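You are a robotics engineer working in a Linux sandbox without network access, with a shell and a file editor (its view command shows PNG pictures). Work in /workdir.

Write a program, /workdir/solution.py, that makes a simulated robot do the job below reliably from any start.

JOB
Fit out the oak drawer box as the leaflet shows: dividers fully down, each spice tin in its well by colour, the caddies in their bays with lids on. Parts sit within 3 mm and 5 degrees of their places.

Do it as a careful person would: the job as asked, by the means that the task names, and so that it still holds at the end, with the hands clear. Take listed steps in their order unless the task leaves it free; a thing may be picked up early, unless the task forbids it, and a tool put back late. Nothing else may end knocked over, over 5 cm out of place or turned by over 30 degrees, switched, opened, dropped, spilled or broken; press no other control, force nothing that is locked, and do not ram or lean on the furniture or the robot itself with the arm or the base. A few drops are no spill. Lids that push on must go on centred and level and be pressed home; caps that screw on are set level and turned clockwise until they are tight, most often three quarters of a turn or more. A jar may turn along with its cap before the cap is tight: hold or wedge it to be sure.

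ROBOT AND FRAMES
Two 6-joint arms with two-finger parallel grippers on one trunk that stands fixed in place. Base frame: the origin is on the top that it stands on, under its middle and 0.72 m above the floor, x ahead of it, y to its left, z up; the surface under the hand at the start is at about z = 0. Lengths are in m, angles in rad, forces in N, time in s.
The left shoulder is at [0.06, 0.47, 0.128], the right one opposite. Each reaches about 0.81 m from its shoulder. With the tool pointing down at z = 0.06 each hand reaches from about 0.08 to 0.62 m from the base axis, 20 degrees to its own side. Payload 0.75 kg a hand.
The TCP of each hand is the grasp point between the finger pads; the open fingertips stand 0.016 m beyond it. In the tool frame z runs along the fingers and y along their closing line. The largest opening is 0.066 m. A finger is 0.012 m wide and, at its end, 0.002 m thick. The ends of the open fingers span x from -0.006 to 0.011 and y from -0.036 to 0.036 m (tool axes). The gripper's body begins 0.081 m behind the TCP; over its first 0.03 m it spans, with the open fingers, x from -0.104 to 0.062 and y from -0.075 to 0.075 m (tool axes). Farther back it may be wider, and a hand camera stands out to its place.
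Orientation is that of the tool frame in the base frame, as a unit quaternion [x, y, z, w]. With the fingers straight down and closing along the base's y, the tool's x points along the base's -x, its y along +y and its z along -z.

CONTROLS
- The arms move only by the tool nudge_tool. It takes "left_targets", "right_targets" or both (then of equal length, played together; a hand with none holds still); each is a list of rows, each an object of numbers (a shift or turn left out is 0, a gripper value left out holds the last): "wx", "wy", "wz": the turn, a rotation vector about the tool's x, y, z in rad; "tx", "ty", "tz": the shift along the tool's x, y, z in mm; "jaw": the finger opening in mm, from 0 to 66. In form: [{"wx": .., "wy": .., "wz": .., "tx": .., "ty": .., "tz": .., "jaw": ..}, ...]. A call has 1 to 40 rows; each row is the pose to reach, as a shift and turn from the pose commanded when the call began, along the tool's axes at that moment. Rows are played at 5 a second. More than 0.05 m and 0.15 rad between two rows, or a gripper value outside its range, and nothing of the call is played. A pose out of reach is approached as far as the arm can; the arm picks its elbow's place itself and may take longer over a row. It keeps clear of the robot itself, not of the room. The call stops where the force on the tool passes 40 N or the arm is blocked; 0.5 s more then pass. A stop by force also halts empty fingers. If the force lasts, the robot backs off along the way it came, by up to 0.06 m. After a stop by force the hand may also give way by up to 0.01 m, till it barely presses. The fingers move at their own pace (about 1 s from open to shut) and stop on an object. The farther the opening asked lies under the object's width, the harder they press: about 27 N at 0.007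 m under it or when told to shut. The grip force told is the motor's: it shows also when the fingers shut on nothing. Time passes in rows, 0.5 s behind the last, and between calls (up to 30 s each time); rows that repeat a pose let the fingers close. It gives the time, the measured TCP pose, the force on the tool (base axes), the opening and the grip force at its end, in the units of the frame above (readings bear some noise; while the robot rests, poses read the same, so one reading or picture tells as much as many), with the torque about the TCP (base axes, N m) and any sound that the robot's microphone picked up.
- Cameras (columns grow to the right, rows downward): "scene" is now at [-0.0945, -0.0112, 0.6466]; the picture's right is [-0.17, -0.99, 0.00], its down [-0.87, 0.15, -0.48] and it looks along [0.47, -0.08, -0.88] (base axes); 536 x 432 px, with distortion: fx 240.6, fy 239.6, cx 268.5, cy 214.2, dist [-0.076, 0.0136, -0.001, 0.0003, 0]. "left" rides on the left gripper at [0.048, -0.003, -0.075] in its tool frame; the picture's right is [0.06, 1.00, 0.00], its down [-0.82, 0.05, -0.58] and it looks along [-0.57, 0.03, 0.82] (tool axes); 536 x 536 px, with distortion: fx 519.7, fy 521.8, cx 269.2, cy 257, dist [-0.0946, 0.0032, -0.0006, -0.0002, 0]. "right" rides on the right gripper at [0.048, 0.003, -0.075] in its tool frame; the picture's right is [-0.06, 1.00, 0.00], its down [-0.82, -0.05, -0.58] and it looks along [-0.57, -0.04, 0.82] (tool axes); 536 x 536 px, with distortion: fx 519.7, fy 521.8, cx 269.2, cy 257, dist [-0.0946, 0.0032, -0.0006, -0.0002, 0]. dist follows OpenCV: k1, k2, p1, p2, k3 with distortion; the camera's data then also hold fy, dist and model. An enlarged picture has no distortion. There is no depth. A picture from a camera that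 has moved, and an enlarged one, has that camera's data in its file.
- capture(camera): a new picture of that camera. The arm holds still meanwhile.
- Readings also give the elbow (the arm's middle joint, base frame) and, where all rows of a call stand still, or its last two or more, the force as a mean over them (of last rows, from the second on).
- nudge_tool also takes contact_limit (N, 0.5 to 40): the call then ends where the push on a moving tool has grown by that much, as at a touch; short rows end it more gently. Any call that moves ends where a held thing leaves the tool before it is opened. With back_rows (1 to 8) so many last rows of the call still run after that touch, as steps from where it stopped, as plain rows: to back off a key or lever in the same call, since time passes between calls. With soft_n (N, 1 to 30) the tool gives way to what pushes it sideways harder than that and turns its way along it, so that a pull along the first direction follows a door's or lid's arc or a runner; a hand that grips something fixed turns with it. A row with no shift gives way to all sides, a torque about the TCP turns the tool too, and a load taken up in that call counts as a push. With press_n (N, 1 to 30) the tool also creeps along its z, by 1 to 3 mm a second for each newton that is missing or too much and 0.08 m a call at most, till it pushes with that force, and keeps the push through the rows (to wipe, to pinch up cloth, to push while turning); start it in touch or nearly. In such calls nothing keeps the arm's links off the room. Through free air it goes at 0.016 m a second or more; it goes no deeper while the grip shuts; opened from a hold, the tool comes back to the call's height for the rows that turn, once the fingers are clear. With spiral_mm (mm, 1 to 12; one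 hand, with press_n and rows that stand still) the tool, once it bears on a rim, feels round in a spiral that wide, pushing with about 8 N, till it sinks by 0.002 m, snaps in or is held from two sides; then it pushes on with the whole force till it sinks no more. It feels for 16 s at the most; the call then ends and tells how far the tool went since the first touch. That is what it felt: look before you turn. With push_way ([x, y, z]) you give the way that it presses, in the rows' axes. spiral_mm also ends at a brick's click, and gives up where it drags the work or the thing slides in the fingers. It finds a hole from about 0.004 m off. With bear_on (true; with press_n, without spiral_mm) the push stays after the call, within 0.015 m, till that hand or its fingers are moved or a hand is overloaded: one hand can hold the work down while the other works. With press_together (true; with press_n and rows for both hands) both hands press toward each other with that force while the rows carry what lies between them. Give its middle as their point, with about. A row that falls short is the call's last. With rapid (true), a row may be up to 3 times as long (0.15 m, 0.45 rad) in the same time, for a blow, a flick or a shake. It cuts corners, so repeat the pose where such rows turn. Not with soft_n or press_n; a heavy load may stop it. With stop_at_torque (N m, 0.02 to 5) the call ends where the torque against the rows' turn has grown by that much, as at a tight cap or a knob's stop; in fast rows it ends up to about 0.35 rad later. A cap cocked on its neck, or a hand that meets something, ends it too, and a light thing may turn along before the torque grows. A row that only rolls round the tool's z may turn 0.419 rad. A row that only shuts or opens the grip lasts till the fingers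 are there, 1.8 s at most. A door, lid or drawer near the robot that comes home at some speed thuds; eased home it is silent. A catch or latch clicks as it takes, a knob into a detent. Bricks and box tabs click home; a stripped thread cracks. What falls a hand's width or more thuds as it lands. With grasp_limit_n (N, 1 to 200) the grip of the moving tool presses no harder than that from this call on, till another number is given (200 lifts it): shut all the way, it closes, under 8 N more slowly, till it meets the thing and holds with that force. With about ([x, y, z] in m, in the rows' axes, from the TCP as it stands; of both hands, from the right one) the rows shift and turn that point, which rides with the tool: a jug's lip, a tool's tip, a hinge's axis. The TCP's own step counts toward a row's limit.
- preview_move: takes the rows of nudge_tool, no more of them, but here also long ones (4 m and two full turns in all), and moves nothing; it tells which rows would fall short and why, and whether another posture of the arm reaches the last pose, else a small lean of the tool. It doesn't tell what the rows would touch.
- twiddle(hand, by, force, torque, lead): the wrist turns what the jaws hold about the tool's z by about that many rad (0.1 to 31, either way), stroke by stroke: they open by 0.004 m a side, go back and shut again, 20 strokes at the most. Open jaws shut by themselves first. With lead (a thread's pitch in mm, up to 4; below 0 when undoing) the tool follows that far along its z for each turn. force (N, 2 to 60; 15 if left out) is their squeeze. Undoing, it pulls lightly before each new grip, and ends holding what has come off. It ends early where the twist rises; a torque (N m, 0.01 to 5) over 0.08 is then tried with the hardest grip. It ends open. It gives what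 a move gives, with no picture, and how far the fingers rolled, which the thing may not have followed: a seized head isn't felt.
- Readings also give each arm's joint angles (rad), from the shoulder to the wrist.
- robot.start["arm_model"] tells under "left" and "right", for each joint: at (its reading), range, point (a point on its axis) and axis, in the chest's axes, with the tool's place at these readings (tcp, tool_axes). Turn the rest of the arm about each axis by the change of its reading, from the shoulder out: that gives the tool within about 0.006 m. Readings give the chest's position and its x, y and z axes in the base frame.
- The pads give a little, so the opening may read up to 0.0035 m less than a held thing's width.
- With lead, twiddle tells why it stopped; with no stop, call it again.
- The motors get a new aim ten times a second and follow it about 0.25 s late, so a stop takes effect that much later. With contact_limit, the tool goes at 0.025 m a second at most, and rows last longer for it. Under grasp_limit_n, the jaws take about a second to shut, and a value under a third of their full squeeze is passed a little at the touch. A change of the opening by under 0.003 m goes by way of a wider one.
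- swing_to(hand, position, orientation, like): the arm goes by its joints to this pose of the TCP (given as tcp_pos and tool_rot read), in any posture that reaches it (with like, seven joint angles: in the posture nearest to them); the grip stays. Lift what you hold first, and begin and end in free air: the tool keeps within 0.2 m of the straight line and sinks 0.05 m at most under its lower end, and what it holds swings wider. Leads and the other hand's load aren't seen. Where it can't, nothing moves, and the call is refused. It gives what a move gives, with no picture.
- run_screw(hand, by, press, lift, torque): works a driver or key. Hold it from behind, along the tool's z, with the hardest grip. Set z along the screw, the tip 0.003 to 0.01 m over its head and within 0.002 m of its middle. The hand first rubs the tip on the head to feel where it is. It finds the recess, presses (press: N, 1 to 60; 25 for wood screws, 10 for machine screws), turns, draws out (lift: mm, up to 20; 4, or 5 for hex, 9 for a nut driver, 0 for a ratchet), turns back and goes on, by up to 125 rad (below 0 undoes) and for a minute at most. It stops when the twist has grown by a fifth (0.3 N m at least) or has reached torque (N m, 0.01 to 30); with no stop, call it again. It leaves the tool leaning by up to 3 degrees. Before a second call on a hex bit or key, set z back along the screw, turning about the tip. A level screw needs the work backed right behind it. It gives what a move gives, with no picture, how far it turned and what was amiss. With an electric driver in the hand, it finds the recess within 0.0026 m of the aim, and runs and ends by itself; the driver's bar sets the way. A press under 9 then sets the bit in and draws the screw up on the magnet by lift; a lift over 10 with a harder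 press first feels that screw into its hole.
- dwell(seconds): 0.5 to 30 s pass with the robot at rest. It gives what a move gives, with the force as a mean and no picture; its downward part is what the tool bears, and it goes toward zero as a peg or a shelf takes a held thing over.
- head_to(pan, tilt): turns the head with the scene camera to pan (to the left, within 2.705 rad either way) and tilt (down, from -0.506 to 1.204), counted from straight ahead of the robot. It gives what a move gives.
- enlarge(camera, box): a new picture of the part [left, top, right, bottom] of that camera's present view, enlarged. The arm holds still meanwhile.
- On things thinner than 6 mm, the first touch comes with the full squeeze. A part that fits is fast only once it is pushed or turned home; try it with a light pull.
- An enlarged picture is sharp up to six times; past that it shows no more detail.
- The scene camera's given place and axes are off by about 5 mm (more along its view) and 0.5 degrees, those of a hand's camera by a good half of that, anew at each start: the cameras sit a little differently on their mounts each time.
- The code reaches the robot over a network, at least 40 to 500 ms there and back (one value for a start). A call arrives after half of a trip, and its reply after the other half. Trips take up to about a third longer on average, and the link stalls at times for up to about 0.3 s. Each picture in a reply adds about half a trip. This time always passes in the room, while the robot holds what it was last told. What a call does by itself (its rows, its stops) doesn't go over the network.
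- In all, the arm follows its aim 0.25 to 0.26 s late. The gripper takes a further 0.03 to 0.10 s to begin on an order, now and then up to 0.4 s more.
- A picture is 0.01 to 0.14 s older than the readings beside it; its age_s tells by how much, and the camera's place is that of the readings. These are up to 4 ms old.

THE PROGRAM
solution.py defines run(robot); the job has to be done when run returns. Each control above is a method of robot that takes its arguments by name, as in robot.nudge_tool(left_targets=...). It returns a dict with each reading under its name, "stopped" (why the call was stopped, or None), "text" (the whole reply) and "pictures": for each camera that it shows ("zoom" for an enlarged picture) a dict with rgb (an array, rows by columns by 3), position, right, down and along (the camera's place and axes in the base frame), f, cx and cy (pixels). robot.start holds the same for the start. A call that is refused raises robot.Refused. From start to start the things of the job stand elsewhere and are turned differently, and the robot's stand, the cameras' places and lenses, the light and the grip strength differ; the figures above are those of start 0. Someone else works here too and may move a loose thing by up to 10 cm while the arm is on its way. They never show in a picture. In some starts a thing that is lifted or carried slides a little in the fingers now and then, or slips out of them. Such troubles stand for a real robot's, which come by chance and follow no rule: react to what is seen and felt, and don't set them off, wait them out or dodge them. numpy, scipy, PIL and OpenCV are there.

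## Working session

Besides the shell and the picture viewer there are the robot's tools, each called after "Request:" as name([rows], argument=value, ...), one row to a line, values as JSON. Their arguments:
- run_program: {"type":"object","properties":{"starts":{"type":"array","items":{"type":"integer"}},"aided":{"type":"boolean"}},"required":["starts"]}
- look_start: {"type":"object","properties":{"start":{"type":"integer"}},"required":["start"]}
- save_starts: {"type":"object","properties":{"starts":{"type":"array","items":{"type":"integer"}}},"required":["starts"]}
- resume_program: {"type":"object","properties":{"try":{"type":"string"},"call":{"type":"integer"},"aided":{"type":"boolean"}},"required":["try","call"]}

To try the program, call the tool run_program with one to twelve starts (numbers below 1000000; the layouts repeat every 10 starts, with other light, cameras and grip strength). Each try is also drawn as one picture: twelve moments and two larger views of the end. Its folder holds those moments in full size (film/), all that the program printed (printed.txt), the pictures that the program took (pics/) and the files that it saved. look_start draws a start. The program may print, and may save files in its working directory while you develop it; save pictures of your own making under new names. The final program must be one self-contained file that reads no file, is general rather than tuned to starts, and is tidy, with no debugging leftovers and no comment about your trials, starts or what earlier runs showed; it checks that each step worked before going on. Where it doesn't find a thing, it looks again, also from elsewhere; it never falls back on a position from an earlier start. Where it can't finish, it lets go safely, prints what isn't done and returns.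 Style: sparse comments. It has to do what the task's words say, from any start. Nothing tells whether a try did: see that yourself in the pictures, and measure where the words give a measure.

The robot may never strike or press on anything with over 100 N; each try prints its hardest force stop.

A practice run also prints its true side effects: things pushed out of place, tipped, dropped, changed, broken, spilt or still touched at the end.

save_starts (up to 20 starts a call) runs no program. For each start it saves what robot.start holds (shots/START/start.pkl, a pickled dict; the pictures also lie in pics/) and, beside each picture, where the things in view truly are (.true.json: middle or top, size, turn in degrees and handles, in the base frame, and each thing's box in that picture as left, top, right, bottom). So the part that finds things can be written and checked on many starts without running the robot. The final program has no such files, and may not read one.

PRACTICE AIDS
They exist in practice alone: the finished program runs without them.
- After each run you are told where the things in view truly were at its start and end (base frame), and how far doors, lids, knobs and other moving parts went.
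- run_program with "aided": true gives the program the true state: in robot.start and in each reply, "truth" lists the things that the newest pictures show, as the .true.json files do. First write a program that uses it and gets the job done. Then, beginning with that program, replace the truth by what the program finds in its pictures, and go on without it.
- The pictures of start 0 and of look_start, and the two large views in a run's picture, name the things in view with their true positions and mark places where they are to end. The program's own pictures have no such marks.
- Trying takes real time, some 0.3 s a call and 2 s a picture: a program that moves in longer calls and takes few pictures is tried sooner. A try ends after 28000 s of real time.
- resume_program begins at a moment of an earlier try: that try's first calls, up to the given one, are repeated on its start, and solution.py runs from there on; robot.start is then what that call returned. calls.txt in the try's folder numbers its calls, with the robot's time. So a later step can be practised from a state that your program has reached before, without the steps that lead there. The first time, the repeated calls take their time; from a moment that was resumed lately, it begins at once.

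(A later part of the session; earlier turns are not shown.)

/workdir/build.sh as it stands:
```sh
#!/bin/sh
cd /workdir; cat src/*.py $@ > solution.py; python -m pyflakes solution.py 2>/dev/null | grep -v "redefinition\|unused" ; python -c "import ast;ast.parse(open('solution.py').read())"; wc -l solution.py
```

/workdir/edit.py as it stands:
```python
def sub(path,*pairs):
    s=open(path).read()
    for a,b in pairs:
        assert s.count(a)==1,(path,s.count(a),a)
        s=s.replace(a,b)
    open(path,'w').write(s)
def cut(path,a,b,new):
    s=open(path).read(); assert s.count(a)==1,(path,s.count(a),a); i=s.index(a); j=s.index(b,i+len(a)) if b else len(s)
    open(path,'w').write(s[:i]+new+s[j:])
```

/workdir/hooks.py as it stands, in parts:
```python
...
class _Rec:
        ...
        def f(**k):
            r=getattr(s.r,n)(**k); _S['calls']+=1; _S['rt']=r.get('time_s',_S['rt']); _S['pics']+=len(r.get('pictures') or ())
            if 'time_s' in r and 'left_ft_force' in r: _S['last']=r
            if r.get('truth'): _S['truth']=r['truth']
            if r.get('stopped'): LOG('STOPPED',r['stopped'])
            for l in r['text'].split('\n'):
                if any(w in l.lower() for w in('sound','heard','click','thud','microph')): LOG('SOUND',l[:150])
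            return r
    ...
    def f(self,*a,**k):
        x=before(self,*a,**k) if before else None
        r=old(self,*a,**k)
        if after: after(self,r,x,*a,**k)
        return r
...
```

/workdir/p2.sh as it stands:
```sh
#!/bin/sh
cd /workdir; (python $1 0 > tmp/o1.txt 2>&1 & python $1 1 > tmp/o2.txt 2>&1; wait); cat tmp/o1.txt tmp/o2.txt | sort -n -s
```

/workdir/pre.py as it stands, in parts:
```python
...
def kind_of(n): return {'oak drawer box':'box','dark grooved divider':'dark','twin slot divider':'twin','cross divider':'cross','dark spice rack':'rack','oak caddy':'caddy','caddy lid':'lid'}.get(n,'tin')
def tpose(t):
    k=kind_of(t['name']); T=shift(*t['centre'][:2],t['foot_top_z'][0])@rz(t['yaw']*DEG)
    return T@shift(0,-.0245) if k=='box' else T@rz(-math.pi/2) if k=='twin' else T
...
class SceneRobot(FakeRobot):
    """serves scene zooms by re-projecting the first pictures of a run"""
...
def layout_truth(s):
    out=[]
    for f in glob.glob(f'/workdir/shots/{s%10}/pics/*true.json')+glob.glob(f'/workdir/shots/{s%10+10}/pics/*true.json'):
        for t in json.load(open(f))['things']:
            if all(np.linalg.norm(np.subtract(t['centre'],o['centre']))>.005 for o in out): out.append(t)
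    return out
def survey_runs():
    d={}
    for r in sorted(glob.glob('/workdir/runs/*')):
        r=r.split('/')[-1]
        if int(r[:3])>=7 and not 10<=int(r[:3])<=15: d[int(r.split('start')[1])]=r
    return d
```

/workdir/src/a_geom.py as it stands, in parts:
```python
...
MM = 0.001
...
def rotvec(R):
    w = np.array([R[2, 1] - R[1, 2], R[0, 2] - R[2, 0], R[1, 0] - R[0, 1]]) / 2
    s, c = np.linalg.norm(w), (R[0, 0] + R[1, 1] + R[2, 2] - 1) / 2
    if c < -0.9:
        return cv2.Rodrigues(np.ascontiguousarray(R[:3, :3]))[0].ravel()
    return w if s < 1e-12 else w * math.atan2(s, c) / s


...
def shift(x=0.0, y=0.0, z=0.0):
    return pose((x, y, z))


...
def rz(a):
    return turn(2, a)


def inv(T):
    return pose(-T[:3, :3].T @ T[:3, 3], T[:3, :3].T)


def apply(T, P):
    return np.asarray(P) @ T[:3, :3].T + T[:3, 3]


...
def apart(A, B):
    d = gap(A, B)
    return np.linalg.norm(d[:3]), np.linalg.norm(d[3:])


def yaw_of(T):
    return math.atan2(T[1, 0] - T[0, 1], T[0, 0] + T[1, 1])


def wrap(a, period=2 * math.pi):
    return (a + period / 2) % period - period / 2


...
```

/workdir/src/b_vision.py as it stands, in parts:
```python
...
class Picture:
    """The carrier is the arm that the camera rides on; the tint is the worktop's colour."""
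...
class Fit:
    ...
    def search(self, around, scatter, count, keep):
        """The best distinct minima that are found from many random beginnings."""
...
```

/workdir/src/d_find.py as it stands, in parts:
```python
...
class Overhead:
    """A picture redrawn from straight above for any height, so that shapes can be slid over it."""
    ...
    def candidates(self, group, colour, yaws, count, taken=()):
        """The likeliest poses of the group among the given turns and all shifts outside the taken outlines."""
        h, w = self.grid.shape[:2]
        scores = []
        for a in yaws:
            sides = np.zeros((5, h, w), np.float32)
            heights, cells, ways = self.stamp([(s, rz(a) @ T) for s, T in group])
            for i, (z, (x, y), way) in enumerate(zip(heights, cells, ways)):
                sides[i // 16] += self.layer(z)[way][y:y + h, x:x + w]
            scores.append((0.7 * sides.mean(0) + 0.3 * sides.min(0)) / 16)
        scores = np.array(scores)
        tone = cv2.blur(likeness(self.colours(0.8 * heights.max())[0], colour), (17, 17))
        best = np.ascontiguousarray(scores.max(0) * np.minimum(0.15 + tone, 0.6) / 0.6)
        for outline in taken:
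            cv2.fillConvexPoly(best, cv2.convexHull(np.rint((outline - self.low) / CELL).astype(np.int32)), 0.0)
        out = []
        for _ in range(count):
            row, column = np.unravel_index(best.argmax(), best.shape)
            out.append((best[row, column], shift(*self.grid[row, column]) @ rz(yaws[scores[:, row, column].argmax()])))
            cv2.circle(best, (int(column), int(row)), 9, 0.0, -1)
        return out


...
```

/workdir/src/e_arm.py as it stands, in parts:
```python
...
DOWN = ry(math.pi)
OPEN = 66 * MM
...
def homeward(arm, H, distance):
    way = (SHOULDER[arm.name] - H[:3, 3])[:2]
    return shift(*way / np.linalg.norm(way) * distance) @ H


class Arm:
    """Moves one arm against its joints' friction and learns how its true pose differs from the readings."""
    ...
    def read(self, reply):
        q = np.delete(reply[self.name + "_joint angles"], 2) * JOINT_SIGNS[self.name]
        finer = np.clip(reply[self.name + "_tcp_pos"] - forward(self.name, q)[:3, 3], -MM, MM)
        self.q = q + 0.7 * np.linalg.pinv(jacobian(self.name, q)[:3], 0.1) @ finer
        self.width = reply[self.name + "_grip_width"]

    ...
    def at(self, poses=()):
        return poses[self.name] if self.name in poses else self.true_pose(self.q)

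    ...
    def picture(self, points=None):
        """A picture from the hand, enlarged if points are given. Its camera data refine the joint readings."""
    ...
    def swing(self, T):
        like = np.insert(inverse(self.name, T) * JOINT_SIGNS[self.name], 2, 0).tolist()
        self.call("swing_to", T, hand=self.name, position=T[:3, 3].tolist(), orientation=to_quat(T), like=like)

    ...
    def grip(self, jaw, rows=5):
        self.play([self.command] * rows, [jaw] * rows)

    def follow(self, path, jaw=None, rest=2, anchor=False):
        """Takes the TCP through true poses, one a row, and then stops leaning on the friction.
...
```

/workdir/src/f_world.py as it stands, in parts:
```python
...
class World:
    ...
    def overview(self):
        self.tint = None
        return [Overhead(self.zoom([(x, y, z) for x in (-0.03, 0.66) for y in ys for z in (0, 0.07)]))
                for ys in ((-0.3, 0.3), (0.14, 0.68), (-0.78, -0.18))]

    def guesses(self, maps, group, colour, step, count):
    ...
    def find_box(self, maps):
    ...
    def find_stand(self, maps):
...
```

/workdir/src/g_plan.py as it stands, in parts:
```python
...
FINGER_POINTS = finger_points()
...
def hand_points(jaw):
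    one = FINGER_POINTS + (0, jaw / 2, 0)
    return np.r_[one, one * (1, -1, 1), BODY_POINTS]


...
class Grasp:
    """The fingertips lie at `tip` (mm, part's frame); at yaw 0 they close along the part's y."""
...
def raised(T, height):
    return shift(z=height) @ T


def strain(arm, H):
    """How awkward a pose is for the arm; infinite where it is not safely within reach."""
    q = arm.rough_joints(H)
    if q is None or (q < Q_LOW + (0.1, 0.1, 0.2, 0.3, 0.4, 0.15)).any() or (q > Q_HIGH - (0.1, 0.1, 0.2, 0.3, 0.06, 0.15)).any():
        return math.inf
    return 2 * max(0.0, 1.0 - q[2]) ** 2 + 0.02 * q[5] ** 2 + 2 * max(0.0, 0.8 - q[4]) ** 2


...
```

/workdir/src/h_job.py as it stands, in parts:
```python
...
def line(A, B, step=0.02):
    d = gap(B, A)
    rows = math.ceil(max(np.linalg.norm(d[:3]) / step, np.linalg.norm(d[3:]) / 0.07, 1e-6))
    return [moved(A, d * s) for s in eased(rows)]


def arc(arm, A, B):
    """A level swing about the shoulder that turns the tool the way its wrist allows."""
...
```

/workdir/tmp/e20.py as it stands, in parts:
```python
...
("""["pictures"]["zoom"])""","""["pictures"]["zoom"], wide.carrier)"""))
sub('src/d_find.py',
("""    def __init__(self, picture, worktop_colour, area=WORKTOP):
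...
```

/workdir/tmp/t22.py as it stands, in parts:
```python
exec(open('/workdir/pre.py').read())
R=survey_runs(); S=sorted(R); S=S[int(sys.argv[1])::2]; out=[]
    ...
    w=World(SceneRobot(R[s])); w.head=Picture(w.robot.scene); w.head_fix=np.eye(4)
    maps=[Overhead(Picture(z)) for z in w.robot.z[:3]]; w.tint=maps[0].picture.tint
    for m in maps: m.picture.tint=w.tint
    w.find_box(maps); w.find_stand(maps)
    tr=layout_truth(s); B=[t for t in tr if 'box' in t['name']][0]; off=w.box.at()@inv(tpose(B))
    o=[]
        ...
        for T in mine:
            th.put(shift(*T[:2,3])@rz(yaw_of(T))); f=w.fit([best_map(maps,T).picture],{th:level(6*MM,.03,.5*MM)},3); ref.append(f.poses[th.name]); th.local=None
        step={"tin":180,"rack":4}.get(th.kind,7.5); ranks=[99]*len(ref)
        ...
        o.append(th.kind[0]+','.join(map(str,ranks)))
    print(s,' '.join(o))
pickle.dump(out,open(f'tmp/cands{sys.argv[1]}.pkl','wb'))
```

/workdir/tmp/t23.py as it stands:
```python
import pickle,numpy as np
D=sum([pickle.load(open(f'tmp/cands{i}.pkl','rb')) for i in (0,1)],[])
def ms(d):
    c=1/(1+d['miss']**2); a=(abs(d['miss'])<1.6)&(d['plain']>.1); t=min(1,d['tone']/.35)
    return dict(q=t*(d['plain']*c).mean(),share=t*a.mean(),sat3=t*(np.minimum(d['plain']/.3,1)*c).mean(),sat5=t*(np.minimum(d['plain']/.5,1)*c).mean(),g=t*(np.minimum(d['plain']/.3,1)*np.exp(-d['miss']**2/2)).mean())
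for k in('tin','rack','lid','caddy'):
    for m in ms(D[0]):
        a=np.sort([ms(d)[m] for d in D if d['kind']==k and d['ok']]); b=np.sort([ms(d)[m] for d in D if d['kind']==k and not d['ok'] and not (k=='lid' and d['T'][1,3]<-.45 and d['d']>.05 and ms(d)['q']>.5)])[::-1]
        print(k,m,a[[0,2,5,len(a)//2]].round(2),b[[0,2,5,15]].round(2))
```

```bash
cd /workdir && python - <<'EOF'
from edit import *
sub('tmp/t22.py',("""    maps=[Overhead(Picture(z)) for z in w.robot.z[:3]]; w.tint=maps[0].picture.tint
    for m in maps: m.picture.tint=w.tint
    w.find_box(maps); w.find_stand(maps)
""","""    maps=w.overview(); w.find_box(maps); w.find_stand(maps)
    ps=[Picture(z) for z in w.robot.z[:4 if 20<=s<30 else 3]]
    for p in ps: p.tint=w.tint; p.cam=w.head_fix@p.cam
    maps=[Overhead(p) for p in ps]
"""),("ref.append(f.poses[th.name]);","ref.append(f.poses[th.name] if f else T);"),("print(s,' '.join(o))","print(s,' '.join(o),[int(p.focal[0]) for p in ps] if s in(0,20) else '')"))
EOF
./p2.sh tmp/t22.py; python tmp/t23.py
```

```text
0 t0 t0 t0 t0 t0 r0 l1,2 c1,0,99 [457, 432, 433]
2 t0 t0 t0 t0 t0 r0 l1,0 c1,2,0 
4 t0 t0 t0 t0 t0 r0 l16,0 c2,0,1 
5 t0 t0 t0 t0 t0 r0 l0,2 c99,3,1 
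20 t0 t0 t0 t0 t0 r0 l2,1 c0,1,3 [440, 430, 483, 796]
21 t0 t0 t0 t0 t0 r0 l8,0 c1,2,0 
22 t0 t0 t0 t0 t0 r0 l1,2 c0,4,1 
23 t0 t0 t0 t0 t0 r0 l13,2 c2,1,99 
24 t0 t0 t0 t0 t0 r0 l9,0 c0,1,2 
25 t0 t0 t0 t0 t0 r0 l1,0 c99,6,1 
26 t0 t0 t0 t0 t0 r1 l1,2 c0,5,1 
27 t0 t0 t0 t0 t0 r0 l0,3,2 c2,1 
28 t0 t0 t0 t0 t0 r0 l8,1 c0,3,1 
29 t0 t0 t0 t0 t0 r0 l0,3 c99,99,0 
30 t0 t0 t0 t0 t0 r0 l2,1 c3,0,99 
34 t0 t0 t0 t0 t0 r0 l12,0 c1,0,2 
tin q [0.41 0.43 0.43 0.54] [0.44 0.42 0.41 0.38]
tin share [0.57 0.57 0.61 0.79] [0.67 0.65 0.63 0.58]
tin sat3 [0.48 0.5  0.51 0.65] [0.56 0.53 0.5  0.47]
tin sat5 [0.48 0.5  0.51 0.64] [0.54 0.52 0.49 0.45]
tin g [0.48 0.51 0.52 0.67] [0.58 0.55 0.53 0.49]
rack q [0.57 0.58 0.59 0.63] [0.52 0.52 0.5  0.47]
rack share [0.8  0.83 0.85 0.89] [0.74 0.74 0.73 0.69]
rack sat3 [0.68 0.7  0.71 0.74] [0.62 0.61 0.59 0.57]
rack sat5 [0.67 0.69 0.71 0.73] [0.61 0.6  0.59 0.56]
rack g [0.72 0.73 0.75 0.78] [0.64 0.63 0.61 0.6 ]
lid q [0.42 0.47 0.5  0.61] [0.62 0.61 0.57 0.54]
lid share [0.61 0.64 0.73 0.83] [0.91 0.87 0.85 0.8 ]
lid sat3 [0.52 0.57 0.61 0.72] [0.72 0.71 0.68 0.65]
lid sat5 [0.52 0.56 0.6  0.72] [0.72 0.7  0.68 0.64]
lid g [0.53 0.57 0.63 0.75] [0.77 0.74 0.71 0.68]
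caddy q [0.36 0.4  0.42 0.53] [0.54 0.52 0.44 0.37]
caddy share [0.5  0.6  0.63 0.73] [1.   0.77 0.65 0.62]
caddy sat3 [0.55 0.57 0.57 0.66] [0.72 0.69 0.57 0.51]
caddy sat5 [0.54 0.55 0.56 0.65] [0.72 0.66 0.55 0.49]
caddy g [0.53 0.57 0.58 0.67] [0.8  0.71 0.57 0.51]
```

```bash
cd /workdir && cat > tmp/t24.py <<'EOF'
exec(open('/workdir/pre.py').read())
src=open('src/d_find.py').read()
V={'base':[], 'dil':[("(17, 17))\n","(17, 17))\n        tone=cv2.dilate(tone,np.ones((21,21),np.uint8)) if colour=='oak' else tone\n")],
 'none':[("(17, 17))\n","(17, 17))+(colour=='oak')\n")],'none05':[("(17, 17))\n","(17, 17))+(colour=='oak')\n"),("0.08 **","0.05 **")],'none12':[("(17, 17))\n","(17, 17))+(colour=='oak')\n"),("0.08 **","0.12 **")]}
R=survey_runs(); S=sorted(R); S=S[int(sys.argv[1])::2]; out=[]
for s in S:
    exec(src)
    w=World(SceneRobot(R[s])); w.head=Picture(w.robot.scene); w.head_fix=np.eye(4)
    maps=w.overview(); w.find_box(maps); w.find_stand(maps)
    ps=[Picture(z) for z in w.robot.z[:4 if 20<=s<30 else 3]]
    for p in ps: p.tint=w.tint; p.cam=w.head_fix@p.cam
    tr=layout_truth(s); B=[t for t in tr if 'box' in t['name']][0]; off=w.box.at()@inv(tpose(B)); o=[]
    for k,subs in V.items():
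        c=src
        for a,b in subs: assert a in c; c=c.replace(a,b)
        exec(c); maps=[Overhead(p) for p in ps]; r=[]
        for th in [w.caddies[0]]+[w.lids[0]]*(k not in('dil','none')):
            G=w.guesses(maps,[(th.shape,np.eye(4))],th.colour,7.5,25)
            r.append(max(min([i for i,(T,_) in enumerate(G) if apart(T,off@tpose(t))[0]<.009 and abs(wrap(yaw_of(T)-yaw_of(tpose(t)),math.pi))<.2]+[99]) for t in tr if kind_of(t['name'])==th.kind))
        o.append(f'{k}:{r}')
    print(s,*o)
EOF
./p2.sh tmp/t24.py
```

```text
0 base:[6, 2] dil:[2] none:[2] none05:[2, 2] none12:[2, 2]
2 base:[2, 1] dil:[2] none:[2] none05:[2, 1] none12:[2, 2]
4 base:[2, 16] dil:[2] none:[2] none05:[2, 17] none12:[2, 15]
5 base:[3, 2] dil:[2] none:[2] none05:[2, 2] none12:[2, 3]
20 base:[3, 2] dil:[2] none:[2] none05:[2, 2] none12:[2, 2]
21 base:[2, 8] dil:[2] none:[2] none05:[2, 7] none12:[2, 8]
22 base:[4, 2] dil:[2] none:[2] none05:[2, 2] none12:[2, 2]
23 base:[2, 13] dil:[2] none:[2] none05:[2, 16] none12:[2, 16]
24 base:[2, 9] dil:[2] none:[2] none05:[2, 9] none12:[2, 11]
25 base:[6, 1] dil:[2] none:[2] none05:[2, 1] none12:[2, 1]
26 base:[5, 2] dil:[2] none:[2] none05:[2, 2] none12:[2, 3]
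27 base:[2, 3] dil:[2] none:[2] none05:[2, 3] none12:[2, 3]
28 base:[3, 8] dil:[3] none:[7] none05:[3, 9] none12:[10, 8]
29 base:[99, 3] dil:[3] none:[7] none05:[6, 3] none12:[9, 4]
30 base:[99, 2] dil:[2] none:[2] none05:[2, 2] none12:[2, 2]
34 base:[2, 12] dil:[2] none:[2] none05:[2, 14] none12:[2, 11]
```

```bash
cd /workdir && cat > tmp/x1.py <<'EOF'

import pickle,time
def run(robot):
    arm=Arm(robot,'right'); arm.swing(shift(0.24,-0.47,0.2)@DOWN); rng=np.random.default_rng(1); out=[]; t0=time.time(); shown=0
    def rows(P):
        return [dict(zip(("wx","wy","wz","tx","ty","tz"),np.r_[rotvec((inv(arm.command)@T)[:3,:3]),(inv(arm.command)@T)[:3,3]/MM].tolist())) for T in P]
    while time.time()-t0<150:
        r=rng.uniform(.115,.2); b=rng.uniform(-1.3,1.3); z=rng.choice([13.5,38,46]); a=rng.uniform(-180,180); p=rng.uniform(-35,35)
        H=shift(.06,-.47)@rz(b)@shift(r)@Grasp((0,0,z),a,p,40,0).T
        if max(strain(arm,H),strain(arm,raised(H,.1)))==math.inf: continue
        over=homeward(arm,raised(H,.1),-.06)
        try: P=arc(arm,arm.command,over)
        except Trouble: continue
        P=P[::-1][::5][::-1]+[raised(H,.1),raised(H,.05),H]
        try: x=robot.preview_move(right_targets=rows(P))
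        except robot.Refused as e: print('refused',e); continue
        out.append(dict(H=H,n=len(P),par=(r,b,z,a,p),reply={k:v for k,v in x.items() if k!='pictures'}))
    pickle.dump(out,open('prev.pkl','wb')); print(len(out))
    H=shift(.06,-.47,.15)@rz(-.5)@shift(.12)@rz(2.6)@DOWN
    arm.follow(arc(arm,arm.at(),homeward(arm,H,-.12)))
    x=robot.nudge_tool(right_targets=rows(line(arm.command,H))); print({k:v for k,v in x.items() if not k.startswith(('left','right','chest','text'))}); print([l for l in x['text'].split('\n') if not l.startswith(('left_','right_','chest'))])
EOF
./build.sh tmp/x1.py
```

```text
1942 solution.py
```

Request:
run_program(starts=[34], aided=true)

```text
start 34: the program ran to its end; ended at 90 s after 1106 calls; force stops 0; side effects: none; picture: runs/017_start34/film.png
truly, at the start (base frame, m): oak drawer box middle [0.314, -0.133, 0.039], turned -1.0 degrees; dark grooved divider middle [0.355, 0.095, 0.026], turned -90.0 degrees; twin slot divider middle [0.355, 0.135, 0.026], turned 0.0 degrees; cross divider middle [0.355, 0.215, 0.026], turned -90.0 degrees; cross divider middle [0.355, 0.175, 0.026], turned -90.0 degrees; dark spice rack middle [0.355, -0.335, 0.011], turned -90.0 degrees; red paprika tin middle [0.394, -0.416, 0.03], turned -173.0 degrees; yellow turmeric tin middle [0.117, -0.355, 0.03], turned -90.0 degrees; green oregano tin middle [0.228, -0.444, 0.03], turned 81.0 degrees; white salt tin middle [0.302, -0.556, 0.03], turned 68.0 degrees; black pepper tin middle [0.187, -0.376, 0.03], turned -43.0 degrees; oak caddy middle [0.56, 0.291, 0.027], turned -136.0 degrees; caddy lid middle [0.448, -0.486, 0.013], turned -86.0 degrees; oak caddy middle [0.406, 0.321, 0.027], turned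 55.0 degrees; caddy lid middle [0.438, -0.621, 0.013], turned -91.0 degrees; oak caddy middle [0.203, 0.381, 0.027], turned 146.0 degrees
truly, at the end (base frame, m): oak drawer box middle [0.314, -0.133, 0.039], turned -1.0 degrees; dark grooved divider middle [0.355, 0.095, 0.026], turned -90.0 degrees; twin slot divider middle [0.355, 0.135, 0.026], turned 0.0 degrees; cross divider middle [0.355, 0.215, 0.026], turned -90.0 degrees; cross divider middle [0.355, 0.175, 0.026], turned -90.0 degrees; dark spice rack middle [0.355, -0.335, 0.011], turned -90.0 degrees; red paprika tin middle [0.394, -0.416, 0.03], turned -173.0 degrees; yellow turmeric tin middle [0.117, -0.355, 0.03], turned -90.0 degrees; green oregano tin middle [0.228, -0.444, 0.03], turned 81.0 degrees; white salt tin middle [0.302, -0.556, 0.03], turned 68.0 degrees; black pepper tin middle [0.187, -0.376, 0.03], turned -43.0 degrees; oak caddy middle [0.56, 0.291, 0.027], turned -136.0 degrees; caddy lid middle [0.448, -0.486, 0.013], turned -86.0 degrees; oak caddy middle [0.406, 0.321, 0.027], turned 55.0 degrees; caddy lid middle [0.438, -0.621, 0.013], turned -91.0 degrees; oak caddy middle [0.203, 0.381, 0.027], turned 146.0 degrees
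: [-0.176, 1.105], 'truth': [{'name': 'oak drawer box', 'centre': [0.314, -0.133, 0.039], 'size': [0.296, 0.31, 0.074], 'yaw': -1.0, 'tilt': 0, 'foot_top_z': [0.002, 0.076], 'handles': [[0.317, 0.014, 0.042]]}, {'name': 'dark grooved divider', 'centre': [0.355, 0.095, 0.026], 'size': [0.008, 0.243, 0.04], 'yaw': -90.0, 'tilt': 0, 'foot_top_z': [0.006, 0.046]}, {'name': 'twin slot divider', 'centre': [0.355, 0.135, 0.026], 'size': [0.197, 0.008, 0.04], 'yaw': 0.0, 'tilt': 0, 'foot_top_z': [0.006, 0.046]}, {'name': 'cross divider', 'centre': [0.355, 0.215, 0.026], 'size': [0.008, 0.243, 0.04], 'yaw': -90.0, 'tilt': 0, 'foot_top_z': [0.006, 0.046]}, {'name': 'cross divider', 'centre': [0.355, 0.175, 0.026], 'size': [0.008, 0.243, 0.04], 'yaw': -90.0, 'tilt': 0, 'foot_top_z': [0.006, 0.046]}, {'name': 'dark spice rack', 'centre': [0.355, -0.335, 0.011], 'size': [0.056, 0.234, 0.022], 'yaw': -90.0, 'tilt': 0, 'foot_top_z': [0.0, 0.022]}, {'name': 'red paprika tin', 'centre': [0.394, -0.416, 0.03], 'size': [0.04, 0.04, 0.06], 'yaw': -173.0, 'tilt': 0, 'foot_top_z': [0.0, 0.06]}, {'name': 'yellow turmeric tin', 'centre': [0.117, -0.355, 0.03], 'size': [0.04, 0.04, 0.06], 'yaw': -90.0, 'tilt': 0, 'foot_top_z': [0.0, 0.06]}, {'name': 'green oregano tin', 'centre': [0.228, -0.444, 0.03], 'size': [0.04, 0.04, 0.06], 'yaw': 81.0, 'tilt': 0, 'foot_top_z': [0.0, 0.06]}, {'name': 'white salt tin', 'centre': [0.302, -0.556, 0.03], 'size': [0.04, 0.04, 0.06], 'yaw': 68.0, 'tilt': 0, 'foot_top_z': [0.0, 0.06]}, {'name': 'black pepper tin', 'centre': [0.187, -0.376, 0.03], 'size': [0.04, 0.04, 0.06], 'yaw': -43.0, 'tilt': 0, 'foot_top_z': [0.0, 0.06]}, {'name': 'oak caddy', 'centre': [0.56, 0.291, 0.027], 'size': [0.056, 0.088, 0.054], 'yaw': -136.0, 'tilt': 0, 'foot_top_z': [0.0, 0.054]},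 {'name': 'caddy lid', 'centre': [0.448, -0.486, 0.013], 'size': [0.056, 0.088, 0.026], 'yaw': -86.0, 'tilt': 0, 'foot_top_z': [0.0, 0.026]}, {'name': 'oak caddy', 'centre': [0.406, 0.321, 0.027], 'size': [0.056, 0.088, 0.054], 'yaw': 55.0, 'tilt': 0, 'foot_top_z': [0.0, 0.054]}, {'name': 'caddy lid', 'centre': [0.438, -0.621, 0.013], 'size': [0.056, 0.088, 0.026], 'yaw': -91.0, 'tilt': 0, 'foot_top_z': [0.0, 0.026]}, {'name': 'oak caddy', 'centre': [0.203, 0.381, 0.027], 'size': [0.056, 0.088, 0.054], 'yaw': 146.0, 'tilt': 0, 'foot_top_z': [0.0, 0.054]}], 'pictures': {}}
['time_s: 90.4', "right joints allow a turn about the tool's z of: [5.585, -0.349]", 'head pan, tilt: [-0.176, 1.105]']
```

```bash
cd /workdir && head -c 300 runs/017_start34/printed.txt; echo; cat > tmp/t25.py <<'EOF'
exec(open('/workdir/pre.py').read())
import re,collections
D=pickle.load(open('runs/017_start34/prev.pkl','rb'))
print([k for k in D[0]['reply']])
C=collections.Counter(re.sub(r'-?[\d.]+','#',d['reply']['text'])[:420] for d in D)
for k,n in C.most_common(5): print(n,k)
EOF
python tmp/t25.py
```

```text
1103
{'stopped': None, 'time_s': 90.4, 'head pan, tilt': [-0.176, 1.105], 'truth': [{'name': 'oak drawer box', 'centre': [0.314, -0.133, 0.039], 'size': [0.296, 0.31, 0.074], 'yaw': -1.0, 'tilt': 0, 'foot_top_z': [0.002, 0.076], 'handles': [[0.317, 0.014, 0.042]]}, {'name': 'dark grooved divider', '
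['stopped', 'text', 'right hand would fall short', 'truth']
461 every row is in reach
221 right hand would fall short: row # (row #: the arm would meet the robot's body; short by # m and # rad; no clear posture reaches the last pose from here)
202 right hand would fall short: row # (row #: the arm would meet the robot's body; short by # m and # rad; no clear posture reaches the last pose from here; it does with the tool turned by [#, #, #] rad about the base axes)
128 right hand would fall short: row #, # (row #: the arm would meet the robot's body; short by # m and # rad; no clear posture reaches the last pose from here)
21 right hand would fall short: row #, #, #, # (row #: joint # at its end (# is at the shoulder); short by # m and # rad; another posture of the arm reaches the last pose)
```

```bash
cd /workdir && cat > tmp/t25.py <<'EOF'
exec(open('/workdir/pre.py').read())
D=pickle.load(open('runs/017_start34/prev.pkl','rb'))
D=[d for d in D if 'at its end' not in d['reply']['text']]
print(D[0]['reply']['right hand would fall short'] if 'right hand would fall short' in D[0]['reply'] else '')
bad=np.array(['short' in d['reply']['text'] for d in D]); par=np.array([d['par'] for d in D])
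for r0 in np.arange(.115,.2,.01):
    m=(par[:,0]>r0)&(par[:,0]<r0+.01); print('%.3f'%r0,[('%.2f'%bad[m&(par[:,2]==z)].mean()) for z in(13.5,38,46)],end='; ')
print()
P=np.array([apply(d['H'],hand_points(OPEN))-(.06,-.47,0) for d in D]); r=np.hypot(P[...,0],P[...,1]); z=P[...,2]
nf=2*len(FINGER_POINTS); best=[]
for R in np.arange(.06,.16,.004):
  for Z in np.arange(.02,.2,.008):
    for sl in (0,.2,.4,.6,.8,1.0):
        hit=((r<R-sl*z)&(z<Z)).any(1); best.append(((hit!=bad).mean(),'cone',R,Z,sl))
    for R2 in np.arange(.06,.16,.006):
        hit=((abs(P[...,0])<R)&(abs(P[...,1])<R2)&(z<Z)).any(1); best.append(((hit!=bad).mean(),'box',R,Z,R2))
for k in('cone','box'): print([np.round(b[:1]+b[2:],3).tolist() for b in sorted(best) if b[1]==k][:3])
m=(abs(par[:,0]-.128)<.008)&(abs(abs(par[:,1])-1.11)<.25)&(par[:,2]>20)
print(np.c_[par[m],bad[m]][np.argsort(bad[m])].round(3)[:14],m.sum())
EOF
python tmp/t25.py
```

```text
row 5 (row 5: the arm would meet the robot's body; short by 0.022 m and 0.0 rad; no clear posture reaches the last pose from here; it does with the tool turned by [-0.244, -0.07, 0.017] rad about the base axes)
0.115 ['1.00', '0.98', '0.97']; 0.125 ['0.95', '0.97', '0.89']; 0.135 ['0.92', '0.92', '0.94']; 0.145 ['0.80', '0.66', '0.81']; 0.155 ['0.62', '0.69', '0.50']; 0.165 ['0.42', '0.33', '0.17']; 0.175 ['0.24', '0.17', '0.08']; 0.185 ['0.09', '0.02', '0.03']; 0.195 ['0.12', '0.04', '0.00']; 
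[[0.047, 0.116, 0.084, 0.0], [0.054, 0.112, 0.084, 0.0], [0.054, 0.12, 0.076, 0.0]]
[[0.079, 0.104, 0.084, 0.09], [0.085, 0.108, 0.084, 0.09], [0.088, 0.104, 0.084, 0.084]]
[[   0.13    1.     46.   -159.51  -10.71    0.  ]
 [   0.13    1.16   46.     21.44   22.45    0.  ]
 [   0.13   -1.27   38.     17.71   17.08    0.  ]
 [   0.12   -1.17   38.     75.91   27.41    1.  ]
 [   0.14    0.89   46.     52.98   -3.15    1.  ]
 [   0.13   -1.01   46.     78.83  -26.9     1.  ]
 [   0.13    1.03   38.   -105.66   27.02    1.  ]
 [   0.12   -1.23   38.    -86.12   25.43    1.  ]
 [   0.13    1.1    46.    -36.19   16.55    1.  ]
 [   0.12   -1.13   38.    132.69   -2.94    1.  ]
 [   0.12   -1.01   46.     37.38   -2.63    1.  ]
 [   0.12    0.87   38.      1.09    0.33    1.  ]
 [   0.13    0.86   38.   -101.6     8.64    1.  ]
 [   0.14    1.15   38.   -102.29    1.45    1.  ]] 39
```

```bash
cd /workdir && cat > tmp/x1.py <<'EOF'

import pickle,time,itertools
def run(robot):
    arm=Arm(robot,'right'); arm.swing(shift(0.24,-0.47,0.2)@DOWN); out=[]
    def rows(P):
        return [dict(zip(("wx","wy","wz","tx","ty","tz"),np.r_[rotvec((inv(arm.command)@T)[:3,:3]),(inv(arm.command)@T)[:3,3]/MM].tolist())) for T in P]
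    for jaw,bs in((66,(-1.11,0,.4,.785,1.11,1.57)),(46,(1.11,))):
      arm.grip(jaw*MM)
      for b,z,(a,sg),p in itertools.product(bs,(13.5,38,46,52),((0,1),(20,1),(-20,1),(160,-1),(-160,-1),(90,0)),(0,10,20,30,45)):
        if sg==0 and p: continue
        at=lambda r: shift(.06,-.47)@rz(b)@shift(r)@Grasp((0,0,z),a,p*sg,40,0).T
        try: P=arc(arm,arm.command,raised(at(.22),.1))
        except Trouble: continue
        P=P[::-1][::5][::-1]+[at(.22),at(.17),at(.09)]
        x=robot.preview_move(right_targets=rows(P))
        out.append(dict(n=len(P),par=(jaw,b,z,a,p),text=x['text']))
    pickle.dump(out,open('prev.pkl','wb')); print(len(out))
    H=shift(.06,-.47,.07)@rz(-.15)@shift(.10)@DOWN
    arm.follow(arc(arm,arm.at(),raised(H,.08)))
    x=robot.nudge_tool(right_targets=rows(line(arm.command,H))); print([k for k in x if '_' not in k],x['stopped'],x['right_tcp_pos']); print([l for l in x['text'].split('\n') if 'short' in l])
    x=robot.nudge_tool(right_targets=[dict(tz=-40)]); print(x['right_tcp_pos'])
EOF
./build.sh tmp/x1.py
```

```text
1942 solution.py
```

Request:
run_program(starts=[34], aided=true)

```text
start 34: the program ran to its end; ended at 61 s after 734 calls; force stops 0; side effects: none; picture: runs/018_start34/film.png
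truly, at the start (base frame, m): oak drawer box middle [0.314, -0.133, 0.039], turned -1.0 degrees; dark grooved divider middle [0.355, 0.095, 0.026], turned -90.0 degrees; twin slot divider middle [0.355, 0.135, 0.026], turned 0.0 degrees; cross divider middle [0.355, 0.215, 0.026], turned -90.0 degrees; cross divider middle [0.355, 0.175, 0.026], turned -90.0 degrees; dark spice rack middle [0.355, -0.335, 0.011], turned -90.0 degrees; red paprika tin middle [0.394, -0.416, 0.03], turned -173.0 degrees; yellow turmeric tin middle [0.117, -0.355, 0.03], turned -90.0 degrees; green oregano tin middle [0.228, -0.444, 0.03], turned 81.0 degrees; white salt tin middle [0.302, -0.556, 0.03], turned 68.0 degrees; black pepper tin middle [0.187, -0.376, 0.03], turned -43.0 degrees; oak caddy middle [0.56, 0.291, 0.027], turned -136.0 degrees; caddy lid middle [0.448, -0.486, 0.013], turned -86.0 degrees; oak caddy middle [0.406, 0.321, 0.027], turned 55.0 degrees; caddy lid middle [0.438, -0.621, 0.013], turned -91.0 degrees; oak caddy middle [0.203, 0.381, 0.027], turned 146.0 degrees
truly, at the end (base frame, m): oak drawer box middle [0.314, -0.133, 0.039], turned -1.0 degrees; dark grooved divider middle [0.355, 0.095, 0.026], turned -90.0 degrees; twin slot divider middle [0.355, 0.135, 0.026], turned 0.0 degrees; cross divider middle [0.355, 0.215, 0.026], turned -90.0 degrees; cross divider middle [0.355, 0.175, 0.026], turned -90.0 degrees; dark spice rack middle [0.355, -0.335, 0.011], turned -90.0 degrees; red paprika tin middle [0.394, -0.416, 0.03], turned -173.0 degrees; yellow turmeric tin middle [0.117, -0.355, 0.03], turned -90.0 degrees; green oregano tin middle [0.228, -0.444, 0.03], turned 81.0 degrees; white salt tin middle [0.302, -0.556, 0.03], turned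 68.0 degrees; black pepper tin middle [0.187, -0.376, 0.03], turned -43.0 degrees; oak caddy middle [0.56, 0.291, 0.027], turned -136.0 degrees; caddy lid middle [0.448, -0.486, 0.013], turned -86.0 degrees; oak caddy middle [0.406, 0.321, 0.027], turned 55.0 degrees; caddy lid middle [0.438, -0.621, 0.013], turned -91.0 degrees; oak caddy middle [0.203, 0.381, 0.027], turned 146.0 degrees
728
['stopped', 'text', 'right hand out of reach, approached as far as the arm can', "right joints allow a turn about the tool's z of", 'chest position', 'chest axes', 'head pan, tilt', 'truth', 'pictures'] None [0.1592, -0.4849, 0.1066]
["right hand out of reach, approached as far as the arm can: row 3 (row 3: the arm would meet the robot's body; short by 0.004 m and 0.0 rad)"]
[0.1574, -0.4845, 0.1377]
```

```bash
cd /workdir && python - <<'EOF'
import pickle,re
D=pickle.load(open('runs/018_start34/prev.pkl','rb'))
R={}
for d in D:
    m=re.search(r'row (\d+): (.*?); short by ([\d.]+)',d['text'])
    R[d['par']]='<90' if not m else '%3d'%(90+1000*float(m[3])) if int(m[1])==d['n'] and 'body' in m[2] else ' ? '
for z in(13.5,38,46,52):
    print('z',z,' | '.join('a%d '%a+' '.join(R.get((66,1.11,z,a,p),' - ') for p in((0,10,20,30,45) if a!=90 else (0,))) for a in(0,20,-20,160,90)))
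for j,b in[(66,b) for b in(-1.11,0,.4,.785,1.57)]+[(46,1.11)]:
    print(j,b,' | '.join('a%d '%a+' '.join(R.get((j,b,46,a,p),' - ') for p in((0,10,20,30,45) if a!=90 else (0,))) for a in(0,20,-20,160,90)))
EOF
```

```text
z 13.5 a0 136 123 113 110 105 | a20 141 131 118 113 109 | a-20 152 139 128 124 118 | a160  ?   ?   ?   ?   ?  | a90  ? 
z 38 a0 124 118 118 117 117 | a20 132 123 118 118 117 | a-20 141 132 130 130 128 | a160  ?   ?   ?   ?   ?  | a90 167
z 46 a0 123 118 118 117 117 | a20 129 123 118 118 117 | a-20 139 132 130 130 128 | a160  ?   ?   ?   ?   ?  | a90 163
z 52 a0 122 118 118 117 117 | a20 128 122 118 118 117 | a-20 138 132 130 130 128 | a160  ?   ?   ?   ?   ?  | a90 160
66 -1.11 a0 124 118 118 118 117 | a20 140 133 130 129 128 | a-20 132 124 118 118 117 | a160 137 128 120 116 115 | a90 163
66 0 a0 124 119 119 118 116 | a20 139 131 129 127 126 | a-20 140 132 130 130 129 | a160 145 136 131 128 128 | a90 163
66 0.4 a0 125 120 120 119 119 | a20 139 133 133 133 131 | a-20 130 123 124 124 121 | a160  ?   ?   ?   ?   ?  | a90 168
66 0.785 a0 125 120 120 119 117 | a20 130 124 124 124 123 | a-20 139 133 133 132 130 | a160  ?   ?   ?   ?   ?  | a90 169
66 1.57 a0 122 117 117 117 115 | a20 139 130 129 129 127 | a-20 128 122 117 115 114 | a160  ?   ?   ?   ?   ?  | a90 165
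46 1.11 a0 124 119 118 117 118 | a20 127 120 114 113 113 | a-20 138 131 128 128 126 | a160  ?   ?   ?   ?   ?  | a90 152
```

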